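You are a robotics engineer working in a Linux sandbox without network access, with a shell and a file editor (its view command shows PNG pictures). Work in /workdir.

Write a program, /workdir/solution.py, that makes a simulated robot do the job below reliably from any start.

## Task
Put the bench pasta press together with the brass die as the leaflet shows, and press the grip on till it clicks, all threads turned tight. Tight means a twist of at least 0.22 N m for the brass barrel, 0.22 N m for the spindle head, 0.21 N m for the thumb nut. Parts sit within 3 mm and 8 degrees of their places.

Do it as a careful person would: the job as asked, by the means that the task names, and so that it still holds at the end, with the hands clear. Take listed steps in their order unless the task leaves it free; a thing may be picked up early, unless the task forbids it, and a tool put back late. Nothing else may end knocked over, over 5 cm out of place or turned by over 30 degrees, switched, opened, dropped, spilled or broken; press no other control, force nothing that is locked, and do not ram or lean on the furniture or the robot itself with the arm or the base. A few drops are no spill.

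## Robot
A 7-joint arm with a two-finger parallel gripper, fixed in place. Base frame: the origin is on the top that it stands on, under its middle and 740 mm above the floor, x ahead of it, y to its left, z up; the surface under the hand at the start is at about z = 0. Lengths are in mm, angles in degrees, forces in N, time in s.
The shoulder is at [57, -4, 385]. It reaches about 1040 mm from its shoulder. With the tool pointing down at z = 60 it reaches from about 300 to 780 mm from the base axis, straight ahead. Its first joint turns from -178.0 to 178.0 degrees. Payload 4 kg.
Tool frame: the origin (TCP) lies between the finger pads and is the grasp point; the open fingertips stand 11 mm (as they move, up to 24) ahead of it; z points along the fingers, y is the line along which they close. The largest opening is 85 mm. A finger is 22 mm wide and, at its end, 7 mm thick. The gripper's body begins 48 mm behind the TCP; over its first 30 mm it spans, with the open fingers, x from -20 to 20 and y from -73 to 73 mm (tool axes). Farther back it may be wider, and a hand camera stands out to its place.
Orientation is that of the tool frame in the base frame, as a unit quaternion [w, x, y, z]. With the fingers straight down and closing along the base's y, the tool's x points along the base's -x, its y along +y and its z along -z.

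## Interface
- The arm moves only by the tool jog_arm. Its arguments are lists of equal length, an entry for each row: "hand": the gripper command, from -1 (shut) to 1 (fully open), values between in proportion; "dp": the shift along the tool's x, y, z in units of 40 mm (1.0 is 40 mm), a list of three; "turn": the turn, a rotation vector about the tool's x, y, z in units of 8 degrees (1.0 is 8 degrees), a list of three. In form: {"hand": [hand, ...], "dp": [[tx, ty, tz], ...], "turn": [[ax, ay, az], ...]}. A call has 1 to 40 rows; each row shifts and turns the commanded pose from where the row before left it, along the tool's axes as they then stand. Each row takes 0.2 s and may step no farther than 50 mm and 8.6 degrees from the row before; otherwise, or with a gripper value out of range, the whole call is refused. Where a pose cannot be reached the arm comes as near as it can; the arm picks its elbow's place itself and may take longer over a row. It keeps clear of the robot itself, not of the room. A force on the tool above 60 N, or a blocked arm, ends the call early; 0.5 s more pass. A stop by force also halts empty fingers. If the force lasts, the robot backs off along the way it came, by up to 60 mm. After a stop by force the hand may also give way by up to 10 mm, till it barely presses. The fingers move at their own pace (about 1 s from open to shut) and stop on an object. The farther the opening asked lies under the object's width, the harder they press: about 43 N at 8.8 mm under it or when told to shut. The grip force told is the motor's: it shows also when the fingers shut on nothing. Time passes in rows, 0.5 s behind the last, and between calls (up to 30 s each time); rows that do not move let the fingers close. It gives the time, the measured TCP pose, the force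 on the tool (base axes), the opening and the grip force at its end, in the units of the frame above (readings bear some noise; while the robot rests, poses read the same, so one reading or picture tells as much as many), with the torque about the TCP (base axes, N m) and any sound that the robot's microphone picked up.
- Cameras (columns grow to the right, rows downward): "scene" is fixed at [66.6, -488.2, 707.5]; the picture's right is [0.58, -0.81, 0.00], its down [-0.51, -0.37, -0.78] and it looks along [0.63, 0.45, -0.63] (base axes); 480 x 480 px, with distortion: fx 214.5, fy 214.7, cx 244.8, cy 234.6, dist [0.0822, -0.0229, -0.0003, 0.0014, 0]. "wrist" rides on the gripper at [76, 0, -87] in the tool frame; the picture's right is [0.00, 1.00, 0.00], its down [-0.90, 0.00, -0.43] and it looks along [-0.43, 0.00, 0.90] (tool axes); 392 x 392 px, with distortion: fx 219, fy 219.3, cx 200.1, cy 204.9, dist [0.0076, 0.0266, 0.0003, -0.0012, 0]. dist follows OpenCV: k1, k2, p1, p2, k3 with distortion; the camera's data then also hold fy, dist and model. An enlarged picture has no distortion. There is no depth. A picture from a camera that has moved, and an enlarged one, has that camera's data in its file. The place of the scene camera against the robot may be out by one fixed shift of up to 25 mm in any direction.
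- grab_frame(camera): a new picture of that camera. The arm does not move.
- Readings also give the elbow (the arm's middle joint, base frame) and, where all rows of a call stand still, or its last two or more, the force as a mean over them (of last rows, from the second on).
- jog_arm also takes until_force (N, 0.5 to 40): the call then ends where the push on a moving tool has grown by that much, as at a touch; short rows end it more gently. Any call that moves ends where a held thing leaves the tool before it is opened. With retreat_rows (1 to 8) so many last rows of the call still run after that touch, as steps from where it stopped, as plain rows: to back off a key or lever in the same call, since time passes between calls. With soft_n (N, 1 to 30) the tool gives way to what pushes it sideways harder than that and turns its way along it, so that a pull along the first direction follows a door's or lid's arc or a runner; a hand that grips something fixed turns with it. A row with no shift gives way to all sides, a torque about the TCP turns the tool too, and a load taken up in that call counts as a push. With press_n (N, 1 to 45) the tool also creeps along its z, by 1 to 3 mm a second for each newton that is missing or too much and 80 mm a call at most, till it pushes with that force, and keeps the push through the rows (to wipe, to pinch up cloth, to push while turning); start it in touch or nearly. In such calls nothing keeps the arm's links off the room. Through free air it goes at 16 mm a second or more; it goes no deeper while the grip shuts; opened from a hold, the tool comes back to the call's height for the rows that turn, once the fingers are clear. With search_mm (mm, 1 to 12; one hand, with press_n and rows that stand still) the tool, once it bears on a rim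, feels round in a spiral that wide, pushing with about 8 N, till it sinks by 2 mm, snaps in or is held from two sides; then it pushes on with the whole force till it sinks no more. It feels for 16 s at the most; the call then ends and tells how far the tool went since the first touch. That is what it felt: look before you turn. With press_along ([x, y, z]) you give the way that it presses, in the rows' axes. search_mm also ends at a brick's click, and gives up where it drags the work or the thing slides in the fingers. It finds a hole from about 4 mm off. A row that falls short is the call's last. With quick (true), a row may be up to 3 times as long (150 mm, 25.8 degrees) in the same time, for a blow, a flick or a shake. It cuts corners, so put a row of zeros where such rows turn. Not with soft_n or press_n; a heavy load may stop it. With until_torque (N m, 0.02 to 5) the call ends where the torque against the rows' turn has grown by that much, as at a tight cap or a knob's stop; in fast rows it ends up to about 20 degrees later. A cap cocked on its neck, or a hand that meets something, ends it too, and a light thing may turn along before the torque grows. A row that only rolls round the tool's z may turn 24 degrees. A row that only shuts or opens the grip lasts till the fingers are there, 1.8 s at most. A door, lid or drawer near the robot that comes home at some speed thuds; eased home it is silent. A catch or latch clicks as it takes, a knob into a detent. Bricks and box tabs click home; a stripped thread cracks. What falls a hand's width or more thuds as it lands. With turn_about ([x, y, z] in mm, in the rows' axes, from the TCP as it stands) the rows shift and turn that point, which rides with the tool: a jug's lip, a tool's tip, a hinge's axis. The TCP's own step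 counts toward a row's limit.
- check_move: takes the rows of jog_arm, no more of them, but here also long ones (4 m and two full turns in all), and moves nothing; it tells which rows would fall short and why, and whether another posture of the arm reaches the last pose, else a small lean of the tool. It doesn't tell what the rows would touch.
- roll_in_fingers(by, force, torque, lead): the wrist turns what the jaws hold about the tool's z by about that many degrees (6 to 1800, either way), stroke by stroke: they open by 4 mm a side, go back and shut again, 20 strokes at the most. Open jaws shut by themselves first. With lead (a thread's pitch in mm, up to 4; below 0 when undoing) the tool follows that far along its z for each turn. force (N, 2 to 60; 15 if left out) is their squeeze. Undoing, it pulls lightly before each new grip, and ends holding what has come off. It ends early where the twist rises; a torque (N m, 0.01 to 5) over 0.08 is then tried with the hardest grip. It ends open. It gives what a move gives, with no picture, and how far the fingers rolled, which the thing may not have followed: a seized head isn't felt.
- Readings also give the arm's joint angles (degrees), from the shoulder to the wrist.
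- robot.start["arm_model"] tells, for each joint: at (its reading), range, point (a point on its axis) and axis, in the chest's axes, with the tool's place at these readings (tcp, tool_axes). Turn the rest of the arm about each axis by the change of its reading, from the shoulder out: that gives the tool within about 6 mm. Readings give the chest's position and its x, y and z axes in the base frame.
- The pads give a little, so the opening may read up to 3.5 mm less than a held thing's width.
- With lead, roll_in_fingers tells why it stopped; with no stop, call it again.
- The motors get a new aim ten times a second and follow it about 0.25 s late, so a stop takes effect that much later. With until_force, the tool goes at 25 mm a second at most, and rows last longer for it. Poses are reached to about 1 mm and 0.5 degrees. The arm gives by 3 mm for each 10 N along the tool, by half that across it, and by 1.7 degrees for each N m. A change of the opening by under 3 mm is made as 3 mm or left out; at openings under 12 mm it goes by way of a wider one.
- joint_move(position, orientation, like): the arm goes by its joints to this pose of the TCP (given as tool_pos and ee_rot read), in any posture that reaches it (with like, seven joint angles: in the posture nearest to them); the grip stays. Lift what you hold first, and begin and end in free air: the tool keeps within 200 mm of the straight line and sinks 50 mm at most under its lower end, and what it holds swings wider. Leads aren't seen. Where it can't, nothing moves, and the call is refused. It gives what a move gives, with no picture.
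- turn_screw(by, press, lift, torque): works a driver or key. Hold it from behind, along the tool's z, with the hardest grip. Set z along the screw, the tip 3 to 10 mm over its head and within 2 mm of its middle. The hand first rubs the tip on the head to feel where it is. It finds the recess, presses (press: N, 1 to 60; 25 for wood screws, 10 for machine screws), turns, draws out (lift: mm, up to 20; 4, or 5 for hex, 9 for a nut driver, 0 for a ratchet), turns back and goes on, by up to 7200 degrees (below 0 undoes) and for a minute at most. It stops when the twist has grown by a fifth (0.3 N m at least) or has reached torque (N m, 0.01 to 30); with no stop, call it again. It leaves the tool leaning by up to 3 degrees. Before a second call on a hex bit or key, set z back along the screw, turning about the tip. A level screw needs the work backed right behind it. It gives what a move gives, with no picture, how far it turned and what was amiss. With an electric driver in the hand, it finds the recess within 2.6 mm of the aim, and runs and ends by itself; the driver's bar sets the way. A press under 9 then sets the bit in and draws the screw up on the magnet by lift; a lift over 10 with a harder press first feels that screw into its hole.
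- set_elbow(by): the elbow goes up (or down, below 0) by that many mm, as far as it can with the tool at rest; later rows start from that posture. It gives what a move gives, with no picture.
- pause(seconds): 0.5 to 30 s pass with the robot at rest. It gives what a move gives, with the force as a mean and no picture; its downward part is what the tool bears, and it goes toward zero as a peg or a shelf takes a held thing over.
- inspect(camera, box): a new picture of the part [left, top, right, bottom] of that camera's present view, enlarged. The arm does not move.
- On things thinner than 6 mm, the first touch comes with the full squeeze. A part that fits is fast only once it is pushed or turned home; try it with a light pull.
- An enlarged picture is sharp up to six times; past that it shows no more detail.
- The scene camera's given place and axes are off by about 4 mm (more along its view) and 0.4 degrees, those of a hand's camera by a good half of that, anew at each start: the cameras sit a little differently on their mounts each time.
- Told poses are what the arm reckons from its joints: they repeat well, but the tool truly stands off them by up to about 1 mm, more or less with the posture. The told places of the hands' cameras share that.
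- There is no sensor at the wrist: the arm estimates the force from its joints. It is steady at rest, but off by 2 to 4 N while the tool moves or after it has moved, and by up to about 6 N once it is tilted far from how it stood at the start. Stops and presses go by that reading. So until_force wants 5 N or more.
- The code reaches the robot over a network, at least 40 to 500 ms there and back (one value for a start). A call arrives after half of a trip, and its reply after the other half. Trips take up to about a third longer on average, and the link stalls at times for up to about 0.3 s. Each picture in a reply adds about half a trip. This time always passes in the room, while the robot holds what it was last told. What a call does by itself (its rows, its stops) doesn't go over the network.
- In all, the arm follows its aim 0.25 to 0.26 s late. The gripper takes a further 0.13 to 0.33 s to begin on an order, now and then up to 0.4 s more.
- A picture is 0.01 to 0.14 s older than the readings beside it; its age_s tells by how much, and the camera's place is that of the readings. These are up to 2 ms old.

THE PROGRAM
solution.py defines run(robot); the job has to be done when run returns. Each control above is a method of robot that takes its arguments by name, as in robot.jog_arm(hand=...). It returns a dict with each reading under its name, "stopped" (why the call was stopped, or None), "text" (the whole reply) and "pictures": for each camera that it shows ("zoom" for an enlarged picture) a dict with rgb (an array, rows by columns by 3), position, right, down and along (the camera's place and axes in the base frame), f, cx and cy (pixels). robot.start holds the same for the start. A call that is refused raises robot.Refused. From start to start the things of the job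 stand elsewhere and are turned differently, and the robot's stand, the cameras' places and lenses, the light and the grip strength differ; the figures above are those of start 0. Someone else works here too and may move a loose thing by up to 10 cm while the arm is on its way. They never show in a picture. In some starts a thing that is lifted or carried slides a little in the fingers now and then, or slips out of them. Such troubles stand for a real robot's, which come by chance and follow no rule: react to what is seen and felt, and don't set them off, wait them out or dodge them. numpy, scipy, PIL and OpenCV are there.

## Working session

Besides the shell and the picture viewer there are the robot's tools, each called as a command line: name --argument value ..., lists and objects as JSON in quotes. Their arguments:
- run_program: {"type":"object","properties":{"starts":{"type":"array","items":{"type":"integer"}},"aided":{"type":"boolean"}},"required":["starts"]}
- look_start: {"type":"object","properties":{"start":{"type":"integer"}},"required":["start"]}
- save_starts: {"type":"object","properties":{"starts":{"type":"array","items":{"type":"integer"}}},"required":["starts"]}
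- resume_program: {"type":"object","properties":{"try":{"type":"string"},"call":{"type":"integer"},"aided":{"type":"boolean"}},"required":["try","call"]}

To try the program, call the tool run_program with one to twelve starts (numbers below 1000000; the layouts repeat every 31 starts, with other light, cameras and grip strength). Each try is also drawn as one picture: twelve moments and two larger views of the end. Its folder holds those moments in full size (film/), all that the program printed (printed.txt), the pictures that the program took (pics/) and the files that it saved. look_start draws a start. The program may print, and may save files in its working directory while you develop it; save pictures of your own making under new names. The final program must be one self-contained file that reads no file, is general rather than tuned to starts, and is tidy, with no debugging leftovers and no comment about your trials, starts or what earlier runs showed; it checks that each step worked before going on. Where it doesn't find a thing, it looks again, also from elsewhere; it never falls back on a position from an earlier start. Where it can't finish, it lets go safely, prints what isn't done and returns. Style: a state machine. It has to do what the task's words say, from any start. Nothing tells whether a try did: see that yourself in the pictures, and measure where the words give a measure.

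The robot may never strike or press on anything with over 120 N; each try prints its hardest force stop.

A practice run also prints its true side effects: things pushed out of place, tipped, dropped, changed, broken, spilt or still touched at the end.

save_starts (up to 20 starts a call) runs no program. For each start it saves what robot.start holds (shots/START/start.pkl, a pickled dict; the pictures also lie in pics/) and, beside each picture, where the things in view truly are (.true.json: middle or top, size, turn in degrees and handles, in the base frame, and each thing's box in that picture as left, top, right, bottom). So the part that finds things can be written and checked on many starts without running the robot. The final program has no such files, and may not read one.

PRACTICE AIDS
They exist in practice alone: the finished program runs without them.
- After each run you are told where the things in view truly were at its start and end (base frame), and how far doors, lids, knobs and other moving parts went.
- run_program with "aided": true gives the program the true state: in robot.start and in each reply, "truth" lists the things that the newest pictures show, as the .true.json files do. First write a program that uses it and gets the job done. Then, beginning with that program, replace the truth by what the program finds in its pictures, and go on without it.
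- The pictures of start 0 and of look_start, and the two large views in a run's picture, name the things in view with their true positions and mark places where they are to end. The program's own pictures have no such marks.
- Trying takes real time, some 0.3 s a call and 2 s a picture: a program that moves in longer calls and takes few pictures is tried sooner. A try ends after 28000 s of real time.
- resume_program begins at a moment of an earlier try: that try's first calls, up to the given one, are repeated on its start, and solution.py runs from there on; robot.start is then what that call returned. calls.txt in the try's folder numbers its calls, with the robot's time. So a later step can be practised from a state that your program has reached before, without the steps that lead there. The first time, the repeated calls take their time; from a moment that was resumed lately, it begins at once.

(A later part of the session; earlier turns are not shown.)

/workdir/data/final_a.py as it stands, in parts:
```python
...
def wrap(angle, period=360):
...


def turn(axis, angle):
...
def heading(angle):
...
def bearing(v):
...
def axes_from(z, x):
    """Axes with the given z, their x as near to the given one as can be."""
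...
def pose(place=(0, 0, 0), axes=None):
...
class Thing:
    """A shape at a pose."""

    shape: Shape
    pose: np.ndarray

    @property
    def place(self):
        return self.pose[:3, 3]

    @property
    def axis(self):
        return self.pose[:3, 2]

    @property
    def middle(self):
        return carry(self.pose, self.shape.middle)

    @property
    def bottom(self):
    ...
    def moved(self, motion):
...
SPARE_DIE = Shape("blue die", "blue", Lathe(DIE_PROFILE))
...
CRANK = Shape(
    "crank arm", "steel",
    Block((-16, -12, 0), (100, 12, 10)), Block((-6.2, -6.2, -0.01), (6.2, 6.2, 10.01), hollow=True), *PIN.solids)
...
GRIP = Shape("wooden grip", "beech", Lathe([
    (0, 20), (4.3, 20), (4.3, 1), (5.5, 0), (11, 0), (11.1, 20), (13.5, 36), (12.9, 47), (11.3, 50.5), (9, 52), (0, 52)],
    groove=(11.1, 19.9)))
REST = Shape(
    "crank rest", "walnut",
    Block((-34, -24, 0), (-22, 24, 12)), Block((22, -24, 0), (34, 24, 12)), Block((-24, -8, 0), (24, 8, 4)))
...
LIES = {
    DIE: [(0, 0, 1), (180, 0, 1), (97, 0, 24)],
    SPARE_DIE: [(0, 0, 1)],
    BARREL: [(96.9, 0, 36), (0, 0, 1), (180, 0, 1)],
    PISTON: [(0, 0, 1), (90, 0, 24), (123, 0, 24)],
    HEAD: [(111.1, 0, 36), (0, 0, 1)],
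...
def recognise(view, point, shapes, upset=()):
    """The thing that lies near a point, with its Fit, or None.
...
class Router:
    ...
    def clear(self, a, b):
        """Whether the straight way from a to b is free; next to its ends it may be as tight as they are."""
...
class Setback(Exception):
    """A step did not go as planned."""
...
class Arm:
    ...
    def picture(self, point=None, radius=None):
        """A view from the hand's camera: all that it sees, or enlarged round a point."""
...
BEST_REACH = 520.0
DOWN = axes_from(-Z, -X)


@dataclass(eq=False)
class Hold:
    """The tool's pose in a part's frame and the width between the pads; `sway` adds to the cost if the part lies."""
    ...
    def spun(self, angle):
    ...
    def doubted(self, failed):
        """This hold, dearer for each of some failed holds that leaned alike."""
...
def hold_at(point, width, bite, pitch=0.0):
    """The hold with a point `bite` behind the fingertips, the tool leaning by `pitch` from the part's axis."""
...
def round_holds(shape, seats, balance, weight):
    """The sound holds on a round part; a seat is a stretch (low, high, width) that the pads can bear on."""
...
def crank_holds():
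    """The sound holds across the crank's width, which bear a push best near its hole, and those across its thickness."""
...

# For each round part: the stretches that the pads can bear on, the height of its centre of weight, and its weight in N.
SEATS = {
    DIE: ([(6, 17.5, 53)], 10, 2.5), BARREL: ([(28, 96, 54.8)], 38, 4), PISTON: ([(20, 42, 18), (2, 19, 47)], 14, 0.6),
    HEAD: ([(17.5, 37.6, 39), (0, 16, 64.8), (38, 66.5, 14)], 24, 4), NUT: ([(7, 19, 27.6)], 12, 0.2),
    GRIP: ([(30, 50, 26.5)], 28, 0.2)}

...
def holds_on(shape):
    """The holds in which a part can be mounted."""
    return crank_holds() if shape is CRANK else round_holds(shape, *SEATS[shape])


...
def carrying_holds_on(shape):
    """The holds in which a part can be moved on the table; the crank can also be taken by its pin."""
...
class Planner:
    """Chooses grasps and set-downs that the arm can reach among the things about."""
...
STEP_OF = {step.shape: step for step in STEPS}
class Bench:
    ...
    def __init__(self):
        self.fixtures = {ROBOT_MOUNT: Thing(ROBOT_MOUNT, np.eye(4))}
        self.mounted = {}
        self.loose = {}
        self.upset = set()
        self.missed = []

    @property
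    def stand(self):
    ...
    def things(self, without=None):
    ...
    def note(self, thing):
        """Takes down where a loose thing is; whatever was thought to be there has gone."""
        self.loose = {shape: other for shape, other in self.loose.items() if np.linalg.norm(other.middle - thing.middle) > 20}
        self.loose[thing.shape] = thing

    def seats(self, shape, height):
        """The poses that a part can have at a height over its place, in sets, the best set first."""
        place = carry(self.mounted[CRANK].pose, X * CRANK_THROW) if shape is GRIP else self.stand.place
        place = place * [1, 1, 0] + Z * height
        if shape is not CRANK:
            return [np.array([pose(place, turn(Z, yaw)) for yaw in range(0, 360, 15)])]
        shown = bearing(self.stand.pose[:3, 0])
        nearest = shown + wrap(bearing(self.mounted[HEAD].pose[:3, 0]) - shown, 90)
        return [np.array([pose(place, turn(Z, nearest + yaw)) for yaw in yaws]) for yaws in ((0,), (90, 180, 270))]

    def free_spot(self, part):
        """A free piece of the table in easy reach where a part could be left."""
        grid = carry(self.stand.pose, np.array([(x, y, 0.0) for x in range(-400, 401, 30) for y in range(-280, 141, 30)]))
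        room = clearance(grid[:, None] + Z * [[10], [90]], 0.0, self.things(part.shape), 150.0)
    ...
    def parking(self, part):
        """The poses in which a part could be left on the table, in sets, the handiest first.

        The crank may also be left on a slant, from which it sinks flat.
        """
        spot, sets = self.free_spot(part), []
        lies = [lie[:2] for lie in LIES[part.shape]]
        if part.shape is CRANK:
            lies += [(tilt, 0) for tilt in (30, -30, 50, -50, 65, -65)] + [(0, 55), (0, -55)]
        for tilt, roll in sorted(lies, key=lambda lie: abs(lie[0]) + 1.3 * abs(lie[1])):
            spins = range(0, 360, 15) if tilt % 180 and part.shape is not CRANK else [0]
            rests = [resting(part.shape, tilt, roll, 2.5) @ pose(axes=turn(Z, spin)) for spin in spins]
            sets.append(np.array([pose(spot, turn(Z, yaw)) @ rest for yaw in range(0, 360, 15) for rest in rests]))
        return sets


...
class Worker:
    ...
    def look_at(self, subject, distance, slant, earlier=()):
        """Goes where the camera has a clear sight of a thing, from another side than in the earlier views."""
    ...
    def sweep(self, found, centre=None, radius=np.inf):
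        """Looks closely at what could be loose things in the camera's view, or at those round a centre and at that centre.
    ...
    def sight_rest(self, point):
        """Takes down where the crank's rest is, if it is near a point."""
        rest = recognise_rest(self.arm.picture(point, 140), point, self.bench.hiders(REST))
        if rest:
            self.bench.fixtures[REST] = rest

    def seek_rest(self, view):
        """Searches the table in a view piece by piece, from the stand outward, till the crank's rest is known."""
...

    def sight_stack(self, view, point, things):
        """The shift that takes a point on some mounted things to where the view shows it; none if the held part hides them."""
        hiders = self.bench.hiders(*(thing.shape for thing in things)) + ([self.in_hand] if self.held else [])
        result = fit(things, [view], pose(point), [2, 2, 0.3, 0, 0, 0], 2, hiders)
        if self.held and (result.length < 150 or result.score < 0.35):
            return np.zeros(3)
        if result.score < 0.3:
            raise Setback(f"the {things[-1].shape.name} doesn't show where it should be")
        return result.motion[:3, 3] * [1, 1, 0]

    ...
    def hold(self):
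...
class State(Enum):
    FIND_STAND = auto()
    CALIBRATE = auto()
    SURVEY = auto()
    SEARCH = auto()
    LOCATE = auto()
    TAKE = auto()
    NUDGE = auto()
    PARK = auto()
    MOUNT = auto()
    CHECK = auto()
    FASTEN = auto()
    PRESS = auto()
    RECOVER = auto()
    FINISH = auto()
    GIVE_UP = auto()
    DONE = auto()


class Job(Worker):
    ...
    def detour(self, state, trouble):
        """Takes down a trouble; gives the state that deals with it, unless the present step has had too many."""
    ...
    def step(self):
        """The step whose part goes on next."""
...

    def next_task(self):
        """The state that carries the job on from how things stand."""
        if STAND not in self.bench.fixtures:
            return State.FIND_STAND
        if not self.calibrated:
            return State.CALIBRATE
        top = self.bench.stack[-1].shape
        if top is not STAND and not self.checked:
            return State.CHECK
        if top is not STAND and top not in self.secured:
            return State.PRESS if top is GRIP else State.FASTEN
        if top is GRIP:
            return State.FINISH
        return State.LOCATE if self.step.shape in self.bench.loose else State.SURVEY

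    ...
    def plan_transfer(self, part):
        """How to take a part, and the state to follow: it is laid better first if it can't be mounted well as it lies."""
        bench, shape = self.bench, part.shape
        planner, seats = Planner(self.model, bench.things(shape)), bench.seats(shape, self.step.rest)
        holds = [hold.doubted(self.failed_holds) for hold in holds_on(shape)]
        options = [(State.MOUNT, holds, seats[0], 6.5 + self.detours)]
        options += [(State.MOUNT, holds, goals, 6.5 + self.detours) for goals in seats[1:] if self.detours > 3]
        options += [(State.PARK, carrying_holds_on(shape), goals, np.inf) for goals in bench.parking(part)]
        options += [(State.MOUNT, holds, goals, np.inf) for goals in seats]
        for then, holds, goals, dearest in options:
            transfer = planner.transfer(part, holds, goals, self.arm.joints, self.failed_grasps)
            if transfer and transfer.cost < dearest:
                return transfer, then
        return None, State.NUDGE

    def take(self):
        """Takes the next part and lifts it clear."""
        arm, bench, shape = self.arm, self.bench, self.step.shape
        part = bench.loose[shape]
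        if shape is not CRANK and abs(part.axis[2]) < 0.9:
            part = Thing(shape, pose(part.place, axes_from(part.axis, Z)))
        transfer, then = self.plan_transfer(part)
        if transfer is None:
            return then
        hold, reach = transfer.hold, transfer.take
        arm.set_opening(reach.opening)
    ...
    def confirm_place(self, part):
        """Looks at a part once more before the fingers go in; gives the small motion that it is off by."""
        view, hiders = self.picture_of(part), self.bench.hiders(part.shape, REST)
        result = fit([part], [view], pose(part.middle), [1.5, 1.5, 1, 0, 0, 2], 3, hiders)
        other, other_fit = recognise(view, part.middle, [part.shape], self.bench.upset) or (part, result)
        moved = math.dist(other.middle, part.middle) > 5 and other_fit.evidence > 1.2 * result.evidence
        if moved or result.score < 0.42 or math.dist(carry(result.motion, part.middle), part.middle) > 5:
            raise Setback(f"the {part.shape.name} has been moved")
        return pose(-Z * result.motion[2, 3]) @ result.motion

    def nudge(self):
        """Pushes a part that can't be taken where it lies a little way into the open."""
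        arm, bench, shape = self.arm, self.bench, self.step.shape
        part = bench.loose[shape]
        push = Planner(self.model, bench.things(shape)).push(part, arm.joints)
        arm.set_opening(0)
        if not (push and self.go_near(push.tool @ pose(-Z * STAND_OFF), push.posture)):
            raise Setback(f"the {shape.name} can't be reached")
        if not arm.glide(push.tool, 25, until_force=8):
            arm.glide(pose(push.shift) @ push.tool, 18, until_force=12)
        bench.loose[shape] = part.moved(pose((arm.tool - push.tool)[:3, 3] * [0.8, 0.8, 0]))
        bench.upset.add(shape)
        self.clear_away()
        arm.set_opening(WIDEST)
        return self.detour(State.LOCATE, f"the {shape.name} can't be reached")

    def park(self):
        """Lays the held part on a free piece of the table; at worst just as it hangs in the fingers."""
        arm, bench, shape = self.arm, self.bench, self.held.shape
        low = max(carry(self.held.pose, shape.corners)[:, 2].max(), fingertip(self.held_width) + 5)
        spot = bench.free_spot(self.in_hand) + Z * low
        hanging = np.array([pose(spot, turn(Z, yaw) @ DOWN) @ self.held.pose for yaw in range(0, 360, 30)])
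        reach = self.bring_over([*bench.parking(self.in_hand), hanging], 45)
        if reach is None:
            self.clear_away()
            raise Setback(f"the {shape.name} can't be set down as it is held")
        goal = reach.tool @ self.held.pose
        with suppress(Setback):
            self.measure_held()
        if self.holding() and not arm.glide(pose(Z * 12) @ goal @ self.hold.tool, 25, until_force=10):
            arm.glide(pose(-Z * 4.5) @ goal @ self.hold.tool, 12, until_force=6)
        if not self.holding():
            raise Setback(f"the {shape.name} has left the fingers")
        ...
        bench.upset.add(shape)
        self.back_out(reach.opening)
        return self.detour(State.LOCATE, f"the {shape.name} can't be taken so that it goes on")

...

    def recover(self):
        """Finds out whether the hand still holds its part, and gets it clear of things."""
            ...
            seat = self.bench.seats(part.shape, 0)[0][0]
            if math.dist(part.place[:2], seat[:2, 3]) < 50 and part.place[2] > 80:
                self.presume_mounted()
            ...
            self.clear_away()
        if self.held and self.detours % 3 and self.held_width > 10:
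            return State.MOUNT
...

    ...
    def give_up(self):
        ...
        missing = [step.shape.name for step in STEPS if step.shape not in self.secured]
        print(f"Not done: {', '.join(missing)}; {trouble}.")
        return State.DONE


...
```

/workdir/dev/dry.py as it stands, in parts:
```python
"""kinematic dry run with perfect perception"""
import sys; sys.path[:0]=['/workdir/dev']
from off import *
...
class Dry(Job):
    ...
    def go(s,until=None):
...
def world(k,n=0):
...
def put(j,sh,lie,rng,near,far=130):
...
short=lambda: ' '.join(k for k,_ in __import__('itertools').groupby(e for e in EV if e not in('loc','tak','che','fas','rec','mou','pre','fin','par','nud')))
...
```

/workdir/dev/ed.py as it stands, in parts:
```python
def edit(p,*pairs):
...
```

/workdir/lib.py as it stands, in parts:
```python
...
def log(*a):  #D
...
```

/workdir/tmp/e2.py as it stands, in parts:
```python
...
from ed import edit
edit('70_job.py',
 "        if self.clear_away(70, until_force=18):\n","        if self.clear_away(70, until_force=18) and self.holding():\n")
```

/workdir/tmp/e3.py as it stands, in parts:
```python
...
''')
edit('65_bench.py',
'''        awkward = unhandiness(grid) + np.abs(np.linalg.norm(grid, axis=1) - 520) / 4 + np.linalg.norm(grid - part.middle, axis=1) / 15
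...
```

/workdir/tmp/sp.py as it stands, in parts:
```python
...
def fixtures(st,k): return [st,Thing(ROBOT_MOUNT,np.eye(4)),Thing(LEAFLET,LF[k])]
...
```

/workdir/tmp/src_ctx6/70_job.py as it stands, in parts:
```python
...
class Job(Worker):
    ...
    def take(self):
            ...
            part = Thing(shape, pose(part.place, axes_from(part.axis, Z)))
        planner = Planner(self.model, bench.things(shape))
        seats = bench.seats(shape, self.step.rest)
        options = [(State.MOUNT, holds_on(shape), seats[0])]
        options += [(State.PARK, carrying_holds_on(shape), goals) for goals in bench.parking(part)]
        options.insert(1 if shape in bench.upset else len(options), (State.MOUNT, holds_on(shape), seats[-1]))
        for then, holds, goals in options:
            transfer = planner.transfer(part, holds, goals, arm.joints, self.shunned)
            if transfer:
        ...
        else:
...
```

View /workdir/tmp/m.png

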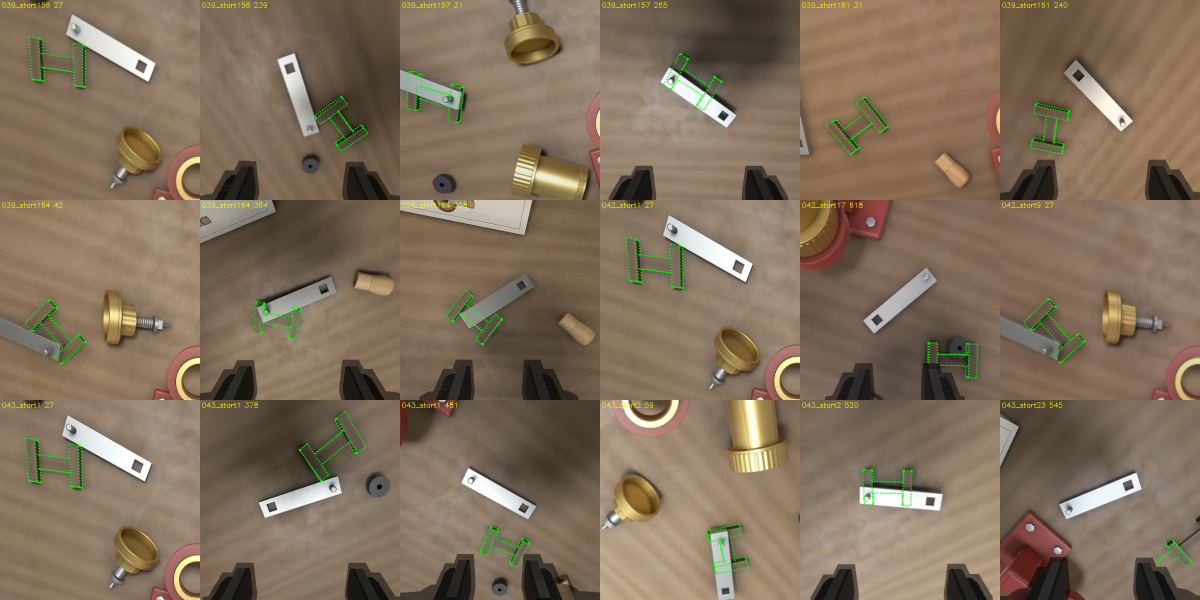

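```bash
cd /workdir && cat > tmp/r3.py <<'E'
import glob,re,ast,math,numpy as np
first=[];false=[];n=0
for f in sorted(glob.glob('data/b039/*/log.txt')+glob.glob('runs/04[2-5]*/log.txt')):
    L=open(f).read().split('\n'); home=None; T=[]
    for i,l in enumerate(L):
        if l.startswith('rest? '):
            t=eval(l[6:].replace('np.float64','')); acc=L[i+1].startswith('rest '); b=max(t,key=lambda e:(e[1]-.4)*e[2])
            if acc and home is None: home=b; first.append((round((b[1]-.35)*b[2]),b[1],b[2],f.split('/')[-2]))
            T.append(b); n+=1
    for b in T:
        if home and math.dist(b[0],home[0])>25: false.append((round((b[1]-.35)*b[2]),b[1],b[2],round(math.dist(b[0],home[0])),f.split('/')[-2]))
print(n,len(first),sorted(first)[:9],np.median([e[0] for e in first])); print(len(false),sorted(false)[-6:])
E
python tmp/r3.py; grep -n "CRANK" src/60_plan.py | cut -c1-150
```

```text
351 51 [(93, 0.65, 311, '043_start2'), (133, 0.78, 309, '039_start157'), (138, 0.62, 512, '043_start26'), (144, 0.63, 513, '042_start4'), (148, 0.64, 512, '045_start24'), (149, 0.64, 514, '044_start24'), (150, 0.67, 468, '043_start9'), (154, 0.66, 496, '042_start17'), (159, 0.66, 512, '039_start163')] 215.0
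268 [(28, 0.6, 113, 160, '039_start158'), (32, 0.93, 56, 352, '039_start161'), (35, 0.61, 136, 434, '039_start165'), (41, 0.63, 145, 213, '045_start22'), (54, 0.61, 207, 356, '042_start12'), (96, 0.67, 301, 58, '043_start23')]
93:    return clear_of_part(CRANK, holds) + clear_of_part(CRANK, on_faces)
106:    return crank_holds() if shape is CRANK else round_holds(shape, *SEATS[shape])
112:    if shape is not CRANK:
114:    on_pin = [Hold(pose(X * CRANK_THROW) @ hold_at(Z * 22, 8, bite, pitch).spun(side).tool, 8, 3 + abs(heading(side)[0]))
116:    return holds_on(CRANK) + clear_of_part(CRANK, on_pin)
202:        spins = [hold] if thing.shape is CRANK else [hold.spun(angle) for angle in range(0, 360, 15)]
220:        spins = np.array([pose(axes=turn(Z, angle)) for angle in range(0, 1 if thing.shape is CRANK else 360, 15)])
```

```bash
cd /workdir && rm -rf data/src_a && cp -r src data/src_a && python - <<'E'
import sys; sys.path.insert(0,'dev')
from ed import edit
edit('60_plan.py',
'''DOWN = axes_from(-Z, -X)
''','''DOWN = axes_from(-Z, -X)
ANGULAR = CRANK, REST
''',
'''# For each round part: the stretches''','''def rest_holds():
    """The holds across the length of the crank's rest, and across either of its rails."""
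    return [Hold(pose(X * x) @ hold_at(Z * 8, width, bite, pitch).spun(side + flip).tool, width, (5 - bite) / 4 + abs(x) / 28)
            for x, side, width in ((0, 90, 68), (-28, 0, 48), (28, 0, 48)) for flip in (0, 180)
            for pitch in (0, -15, 15, -30, 30) for bite in (0, 2, 4)]


# For each round part: the stretches''',
'''    GRIP: ([(30, 50, 26.5)], 28, 0.2)}''','''    GRIP: ([(30, 50, 26.5)], 28, 0.2), SPARE_DIE: ([(6, 17.5, 53)], 10, 0.5)}''',
'''    """The holds in which a part can be mounted."""
    return crank_holds() if shape is CRANK else round_holds(shape, *SEATS[shape])''',
'''    """The holds in which a thing can be put in its place."""
    if shape in ANGULAR:
        return crank_holds() if shape is CRANK else rest_holds()
    return round_holds(shape, *SEATS[shape])''',
'spins = [hold] if thing.shape is CRANK else','spins = [hold] if thing.shape in ANGULAR else',
'1 if thing.shape is CRANK else 360','1 if thing.shape in ANGULAR else 360')

edit('65_bench.py',
'''        self.missed = []
''','''        self.missed = []
        self.homes = {}
''',
'''        self.loose[thing.shape] = thing

''','''        self.loose[thing.shape] = thing
        self.note_home(thing)

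    def note_home(self, thing):
        """Takes down where a thing stands that is no part of the press, unless a falling part may have moved it already."""
        if thing.shape not in STEP_OF and not self.upset:
            self.homes.setdefault(thing.shape, thing)

    def way_home(self, thing):
        """The shift and the turn that bring such a thing back to where it stood."""
        home = self.homes[thing.shape]
        yaw = wrap(bearing(home.pose[:3, 0]) - bearing(thing.pose[:3, 0]), 180) if thing.shape in ANGULAR else 0.0
        return home.place - thing.place, yaw

''',
'''        The crank may also be left on a slant, from which it sinks flat.
        """
''','''        The crank may also be left on a slant, from which it sinks flat; a thing with a home goes there, or close by.
        """
        if part.shape in self.homes:
            shift, yaw = self.way_home(part)
            axes = turn(Z, yaw + bearing(part.pose[:3, 0]))
            return [np.array([pose(part.place + shift + heading(side) * off + Z * 2.5, axes)
                              for side in range(0, 360 if off else 1, 30)]) for off in (0, 15, 30)]
''')

edit('70_job.py',
'''            self.bench.fixtures[REST] = rest
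''','''            self.bench.fixtures[REST] = rest
            self.bench.note_home(rest)
''',
'''    def sight_stack(self, view, point, things):''','''    def sight_bystander(self, thing):
        """Finds the crank's rest or the spare die anew, at or round the place where it should be."""
        bench, shape = self.bench, thing.shape
        bench.loose.pop(shape, None)
        if shape is REST:
            bench.fixtures.pop(REST, None)
            self.sight_rest(thing.middle)
            self.seek_rest(self.arm.picture())
            if REST in bench.fixtures:
                bench.loose[REST] = bench.fixtures.pop(REST)
        else:
            self.sweep({}, thing.middle, 400)
        if shape not in bench.loose:
            raise Setback(f"the {shape.name} is not where it stood")
        return bench.loose[shape]

    def sight_stack(self, view, point, things):''',
'''    RECOVER = auto()
''','''    TIDY = auto()
    RECOVER = auto()
''',
'''    def next_task(self):''','''    @property
    def subject(self):
        """The shape that is handled next: a part of the press or, once that is together, a thing to be put back."""
        return next(iter(self.bench.homes)) if GRIP in self.secured else self.step.shape

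    def next_task(self):''',
'''            return State.FINISH
        return State.LOCATE''','''            return State.TIDY if self.bench.upset and self.bench.homes else State.FINISH
        return State.LOCATE''',
('''        planner, seats = Planner(self.model, bench.things(shape)), bench.seats''','''        for then, holds, goals, dearest'''),
'''        planner = Planner(self.model, bench.things(shape))
        seats = bench.seats(shape, self.step.rest) if shape in STEP_OF else []
        holds = [hold.doubted(self.failed_holds) for hold in holds_on(shape)]
        options = [(State.MOUNT, holds, goals, 6.5 + self.detours) for goals in seats[:None if self.detours > 3 else 1]]
        options += [(State.PARK, carrying_holds_on(shape), goals, np.inf) for goals in bench.parking(part)]
        options += [(State.MOUNT, holds, goals, np.inf) for goals in seats]
''',
'''        """Takes the next part and lifts it clear."""
        arm, bench, shape = self.arm, self.bench, self.step.shape''','''        """Takes the next part and lifts it clear."""
        arm, bench, shape = self.arm, self.bench, self.subject''',
'''recognise(view, part.middle, [part.shape], self.bench.upset)''','''recognise(view, part.middle, LIES.keys() & {part.shape}, self.bench.upset)''',
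'''a little way into the open."""
        arm, bench, shape = self.arm, self.bench, self.step.shape''','''a little way into the open."""
        arm, bench, shape = self.arm, self.bench, self.subject''',
'''self.detour(State.LOCATE, f"the {shape.name} can't be reached")''','''self.detour(self.next_task(), f"the {shape.name} can't be reached")''',
'''self.detour(State.LOCATE, f"the {shape.name} can't be taken so that it goes on")''','''self.detour(self.next_task(), f"the {shape.name} can't be brought to its place")''',
'''    def recover(self):''','''    def tidy(self):
        """Looks whether a falling part has knocked away the crank's rest or the spare die, which then has to go back."""
        bench = self.bench
        thing = bench.homes[self.subject]
        for distance in (380, 240):
            self.look_at(thing, distance, 12 * (self.detours % 4))
            thing = self.sight_bystander(thing)
            shift, yaw = bench.way_home(thing)
            log('tidy',thing.shape.name,shift,round(yaw))  #D
            if np.linalg.norm(shift) < 43 and abs(yaw) < 25:
                del bench.homes[thing.shape]
                return self.next_task()
        return self.detour(State.TAKE, f"the {thing.shape.name} is out of place")

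    def recover(self):''',
'''            if math.dist(part.place[:2], seat[:2, 3]) < 50 and''','''            if part.shape in STEP_OF and math.dist(part.place[:2], seat[:2, 3]) < 50 and''',
'''        if self.held and self.detours % 3 and''','''        if self.held and self.held.shape in STEP_OF and self.detours % 3 and''',
'''{', '.join(missing)}; {trouble}''','''{', '.join(missing) or 'tidying up'}; {trouble}''')
E
dev/build.sh; cp data/final_a.py solution.py
cat > dev/dry_tidy.py <<'E'
import sys; sys.path[:0]=['/workdir/dev']
from dry import *
def sb(s,thing): 
    b=s.bench; t=b.loose.get(thing.shape) or b.fixtures.pop(thing.shape); t=t.moved(pose(-Z*t.place[2])); b.loose[t.shape]=t; return t
Dry.sight_bystander=sb
rng=np.random.default_rng(int(sys.argv[1]))
for k in list(W)[int(sys.argv[1])::2]:
    for sh in (REST,SPARE_DIE):
        j=world(k,7); b=j.bench; home=b.fixtures.pop(sh,None) or b.loose.get(sh)
        if not home: continue
        b.homes[sh]=home
        while True:
            t=put(j,sh,(0,0),rng,home.middle,120)
            if math.dist(t.middle,home.middle)>50: break
        t0=time.time(); ok=j.go(); builtins.print(k,sh.name,t.middle[:2].round(),ok,short()[:130],round(math.dist(b.loose[sh].middle,home.middle)),flush=True)
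E
(OMP_NUM_THREADS=1 timeout 550 python dev/dry_tidy.py 0 > tmp/d0.txt 2>&1 & OMP_NUM_THREADS=1 timeout 550 python dev/dry_tidy.py 1 > tmp/d1.txt 2>&1; wait; cat tmp/d0.txt tmp/d1.txt | cut -c1-170); grep -o '"name": "crank rest"[^}]*' shots/0/pics/000_wrist.true.json | cut -c1-200
```

```text
0 crank rest [ 597. -186.] True tid [P0.6/0/0] >0 tid 0
0 blue die [252.  95.] True tid [P2.4/40/40] >0 tid 0
2 crank rest [680. 258.] True tid [P0.8/0/0] >0 tid 0
2 blue die [177. 216.] True tid [P3.2/50/50] >0 tid 30
4 crank rest [ 653. -276.] True tid [P0.6/0/0] >0 tid 0
4 blue die [221.   1.] True tid [P2.2/40/40] >0 tid 0
8 crank rest [486. 224.] True tid [P1.5/15/15] >0 tid 0
8 blue die [ 78. 263.] True tid [P2.4/20/20] >0 tid 30
10 crank rest [678. 265.] True tid [P0.6/0/0] >0 tid 0
10 blue die [126. 313.] True tid [P3.5/40/40] >39 tid [P3.2/10/30] >0 tid 30
15 crank rest [627. 322.] True tid [P0.7/0/0] >0 tid 0
15 blue die [181. 256.] True tid [P3.0/10/10] >0 tid 30
19 crank rest [485. 207.] True tid [P1.2/15/15] >0 tid 0
19 blue die [173. 143.] False tid <(np.float64(-3.0), 55)> tid <(np.float64(-1.8), 55)> tid <(np.float64(-1.1), 55)> giv 168
26 crank rest [478. 166.] True tid [P0.6/0/0] >0 tid 0
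13 crank rest [516. 160.] True tid [P1.0/15/15] >0 tid 0
13 blue die [224.  57.] True tid [P4.1/30/30] >0 tid 30
16 crank rest [669.  26.] True tid [P0.8/0/0] >0 tid 0
16 blue die [189. 203.] True tid [P3.2/30/30] >0 tid 30
21 blue die [259.  11.] True tid [P2.1/30/30] >0 tid 0
23 crank rest [ 606. -371.] True tid [P0.5/0/0] >0 tid 0
23 blue die [183.  50.] True tid [P2.3/40/40] >0 tid 0
25 crank rest [ 584. -173.] True tid [P0.8/0/0] >0 tid 0
25 blue die [247. 150.] True tid [P2.4/40/40] >0 tid 0
28 crank rest [496. 154.] True tid [P0.5/0/0] >0 tid 0
28 blue die [114. 251.] False tid <(np.float64(-6.0), 40)> tid <(np.float64(-0.4), 40)> tid <(np.float64(-0.7), 20)> giv 205
30 crank rest [279. 328.] True tid [P0.7/0/0] >0 tid 0
30 blue die [763. 359.] True tid [P1.9/20/20] >0 tid 0
1 blue die [207. 227.] True tid [P2.6/20/20] >0 tid 15
3 crank rest [597. 248.] True tid [P1.4/15/15] >0 tid 0
3 blue die [158. 217.] True tid [P2.0/30/30] >0 tid 0
5 blue die [204. 191.] True tid [P2.6/20/20] >0 tid 15
7 blue die [643. 259.] True tid [P1.5/0/0] >0 tid 0
9 crank rest [664. 315.] True tid [P0.6/0/0] >0 tid 0
9 blue die [190. 238.] True tid [P3.2/50/50] >0 tid 30
11 blue die [217.  10.] True tid [P2.7/40/40] >0 tid 0
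18 crank rest [326. 154.] True tid [P1.4/15/15] >0 tid 0
18 blue die [712. 142.] True tid [P1.8/0/0] >0 tid 0
20 crank rest [ 446. -121.] True tid [P1.2/15/15] >0 tid 0
12 crank rest [410.  35.] True tid [P1.3/0/0] >0 tid 0
12 blue die [780. 416.] True tid [P2.1/30/30] >0 tid 0
14 blue die [-63. 326.] True tid [P2.2/30/30] >0 tid 15
17 crank rest [ 560. -291.] True tid [P0.3/0/0] >0 tid 0
17 blue die [152. -85.] True tid [P3.8/40/40] >0 tid 0
22 crank rest [644. 158.] True tid [P0.6/0/0] >0 tid 0
22 blue die [ 85. 265.] True tid [P2.9/30/30] >0 tid 30
24 blue die [163. 140.] True tid [P2.1/40/40] >0 tid 0
27 blue die [212. 194.] True tid [P2.1/20/20] >0 tid 30
29 crank rest [411. -53.] True tid [P1.1/0/0] >0 tid 0
29 blue die [ 734. -402.] True tid [P1.9/20/20] >0 tid 0
"name": "crank rest", "centre": [500.0, -196.0, 6.0], "size": [68.0, 48.0, 12.0], "yaw": -45.0, "tilt": 0, "foot_top_z": [0.0, 12.0], "box": [74, 102, 120, 150]
```

```bash
cd /workdir && md5sum solution.py data/final_a.py && ls src dev && wc -l src/* solution.py
```

```text
9a92389611898e218113153170f8ced5  solution.py
9a92389611898e218113153170f8ced5  data/final_a.py
dev:
base.py
build.sh
dm.py
drops.py
dry.py
dry_tidy.py
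dry_under.py
dv.py
ed.py
keep.sh
kin.py
lay.py
lint.py
log.sh
meas.py
meas2.py
meas3.py
mont.py
off.py
pic.py
seq.py
stats.py
sv.py
t_collect.py
t_common.py
t_creep.py
t_drop.py
t_head.py
t_held.py
t_hide.py
t_jm.py
t_leaf.py
t_m1.py
t_m2.py
t_m3.py
t_m4.py
t_m5.py
t_m6.py
t_m7.py
t_m8.py
t_m9.py
t_perch.py
t_rec.py
t_res.py
t_restore.py
t_survey.py
tomo.py
views.py
wide.py

src:
00_head.py
10_shapes.py
20_kit.py
30_fit.py
35_find.py
40_kin.py
45_space.py
50_arm.py
55_debug.py
60_plan.py
65_bench.py
70_job.py
    90 src/00_head.py
   200 src/10_shapes.py
    38 src/20_kit.py
   154 src/30_fit.py
   350 src/35_find.py
    93 src/40_kin.py
   164 src/45_space.py
   188 src/50_arm.py
    13 src/55_debug.py
   294 src/60_plan.py
   139 src/65_bench.py
   728 src/70_job.py
  2338 solution.py
  4789 total
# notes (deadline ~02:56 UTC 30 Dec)
Leaflet: 1 stand (bolted) 2 brass die (wide side up) 3 barrel (knurled collar down, thread) 4 piston (stem up) 5 spindle head (thread) 6 crank (square hole, pin up; from above: plate at top, crank points right) 7 thumb nut (boss down) 8 wooden grip (narrow end down) on the pin
dev/base.py = exploration helpers, dev/mont.py COLS SCALE files -> tmp/m.png
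Layouts: parts r=256..877 from base; die/piston/nut upright always; barrel tilt97, head tilt111, grip tilt86; crank flat / on rest (z+12) / leaning 14-22deg. truth yaw useless for lying parts.
joint_move(like=) follows posture exactly. dev/kin.py IK verified. jog_arm returns no pictures. commanded pose persists between jog calls.
Gripper (b=-z): pad 22x37.5x7, tip(w)=sqrt(57.15^2-(w/2-5.1)^2)-32.7; opening=42.55*(hand+1); body r37.5 b>100; box x-55..-32 b84..120 y+-17; camera x61..95 b83..116; white cam x31..76 b140..165 y+-45
dev/pic.py: load(), proj(), ortho(P,o,ex,ey,xr,yr,res,grid,gamma)
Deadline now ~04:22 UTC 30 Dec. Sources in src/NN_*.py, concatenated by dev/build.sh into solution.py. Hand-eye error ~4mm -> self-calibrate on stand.
runs/005,007 (start1) have measuring pictures.
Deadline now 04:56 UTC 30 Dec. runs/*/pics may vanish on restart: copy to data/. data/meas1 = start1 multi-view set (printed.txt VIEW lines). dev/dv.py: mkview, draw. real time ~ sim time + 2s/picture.
joint_move sometimes refuses ("found no way") -> need fallback.
[ctx7] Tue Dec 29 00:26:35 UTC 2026 applying TODO (router, planner, park)
dev/dry.py all 0|1 / drop SEED REPS / <partword> SEED REPS = offline kinematic dry run of the state machine
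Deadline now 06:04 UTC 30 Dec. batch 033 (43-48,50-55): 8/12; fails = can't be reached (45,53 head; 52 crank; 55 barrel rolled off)
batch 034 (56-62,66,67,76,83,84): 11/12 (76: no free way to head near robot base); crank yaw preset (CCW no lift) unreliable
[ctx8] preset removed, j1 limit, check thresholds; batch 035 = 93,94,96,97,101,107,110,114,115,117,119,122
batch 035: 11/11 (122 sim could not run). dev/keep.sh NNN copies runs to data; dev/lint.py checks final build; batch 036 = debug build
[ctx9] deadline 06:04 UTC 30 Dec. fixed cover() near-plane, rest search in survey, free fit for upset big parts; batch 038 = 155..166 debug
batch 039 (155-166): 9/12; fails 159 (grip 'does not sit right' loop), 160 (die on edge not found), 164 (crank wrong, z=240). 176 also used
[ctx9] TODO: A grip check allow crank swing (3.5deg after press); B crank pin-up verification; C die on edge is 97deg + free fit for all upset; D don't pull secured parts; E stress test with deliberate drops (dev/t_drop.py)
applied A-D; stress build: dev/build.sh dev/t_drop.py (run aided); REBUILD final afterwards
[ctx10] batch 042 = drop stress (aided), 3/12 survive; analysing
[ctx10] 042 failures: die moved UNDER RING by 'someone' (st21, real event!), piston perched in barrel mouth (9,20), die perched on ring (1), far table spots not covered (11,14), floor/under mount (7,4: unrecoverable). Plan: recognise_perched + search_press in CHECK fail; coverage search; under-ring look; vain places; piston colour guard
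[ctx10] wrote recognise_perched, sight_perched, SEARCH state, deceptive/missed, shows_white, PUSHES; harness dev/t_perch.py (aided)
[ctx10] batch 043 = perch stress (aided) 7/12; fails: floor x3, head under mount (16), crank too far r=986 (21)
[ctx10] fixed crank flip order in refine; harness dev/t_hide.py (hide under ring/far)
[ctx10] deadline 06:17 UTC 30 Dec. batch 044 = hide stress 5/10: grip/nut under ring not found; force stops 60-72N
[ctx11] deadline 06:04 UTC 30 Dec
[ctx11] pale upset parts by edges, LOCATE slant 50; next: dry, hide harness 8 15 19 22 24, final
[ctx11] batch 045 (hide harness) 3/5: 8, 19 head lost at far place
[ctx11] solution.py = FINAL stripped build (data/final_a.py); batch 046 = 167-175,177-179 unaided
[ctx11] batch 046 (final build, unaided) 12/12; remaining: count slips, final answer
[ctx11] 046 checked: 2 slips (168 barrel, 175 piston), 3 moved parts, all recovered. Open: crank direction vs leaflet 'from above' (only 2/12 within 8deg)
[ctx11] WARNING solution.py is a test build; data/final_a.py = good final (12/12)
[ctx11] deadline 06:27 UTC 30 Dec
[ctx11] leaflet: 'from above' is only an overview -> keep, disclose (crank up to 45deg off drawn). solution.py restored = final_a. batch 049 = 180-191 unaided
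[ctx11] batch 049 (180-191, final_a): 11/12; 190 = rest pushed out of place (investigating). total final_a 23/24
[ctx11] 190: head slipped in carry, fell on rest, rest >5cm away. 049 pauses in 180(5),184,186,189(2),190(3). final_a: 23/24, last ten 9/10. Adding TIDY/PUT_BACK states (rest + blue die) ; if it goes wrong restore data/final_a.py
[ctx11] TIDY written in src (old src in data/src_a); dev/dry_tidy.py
```

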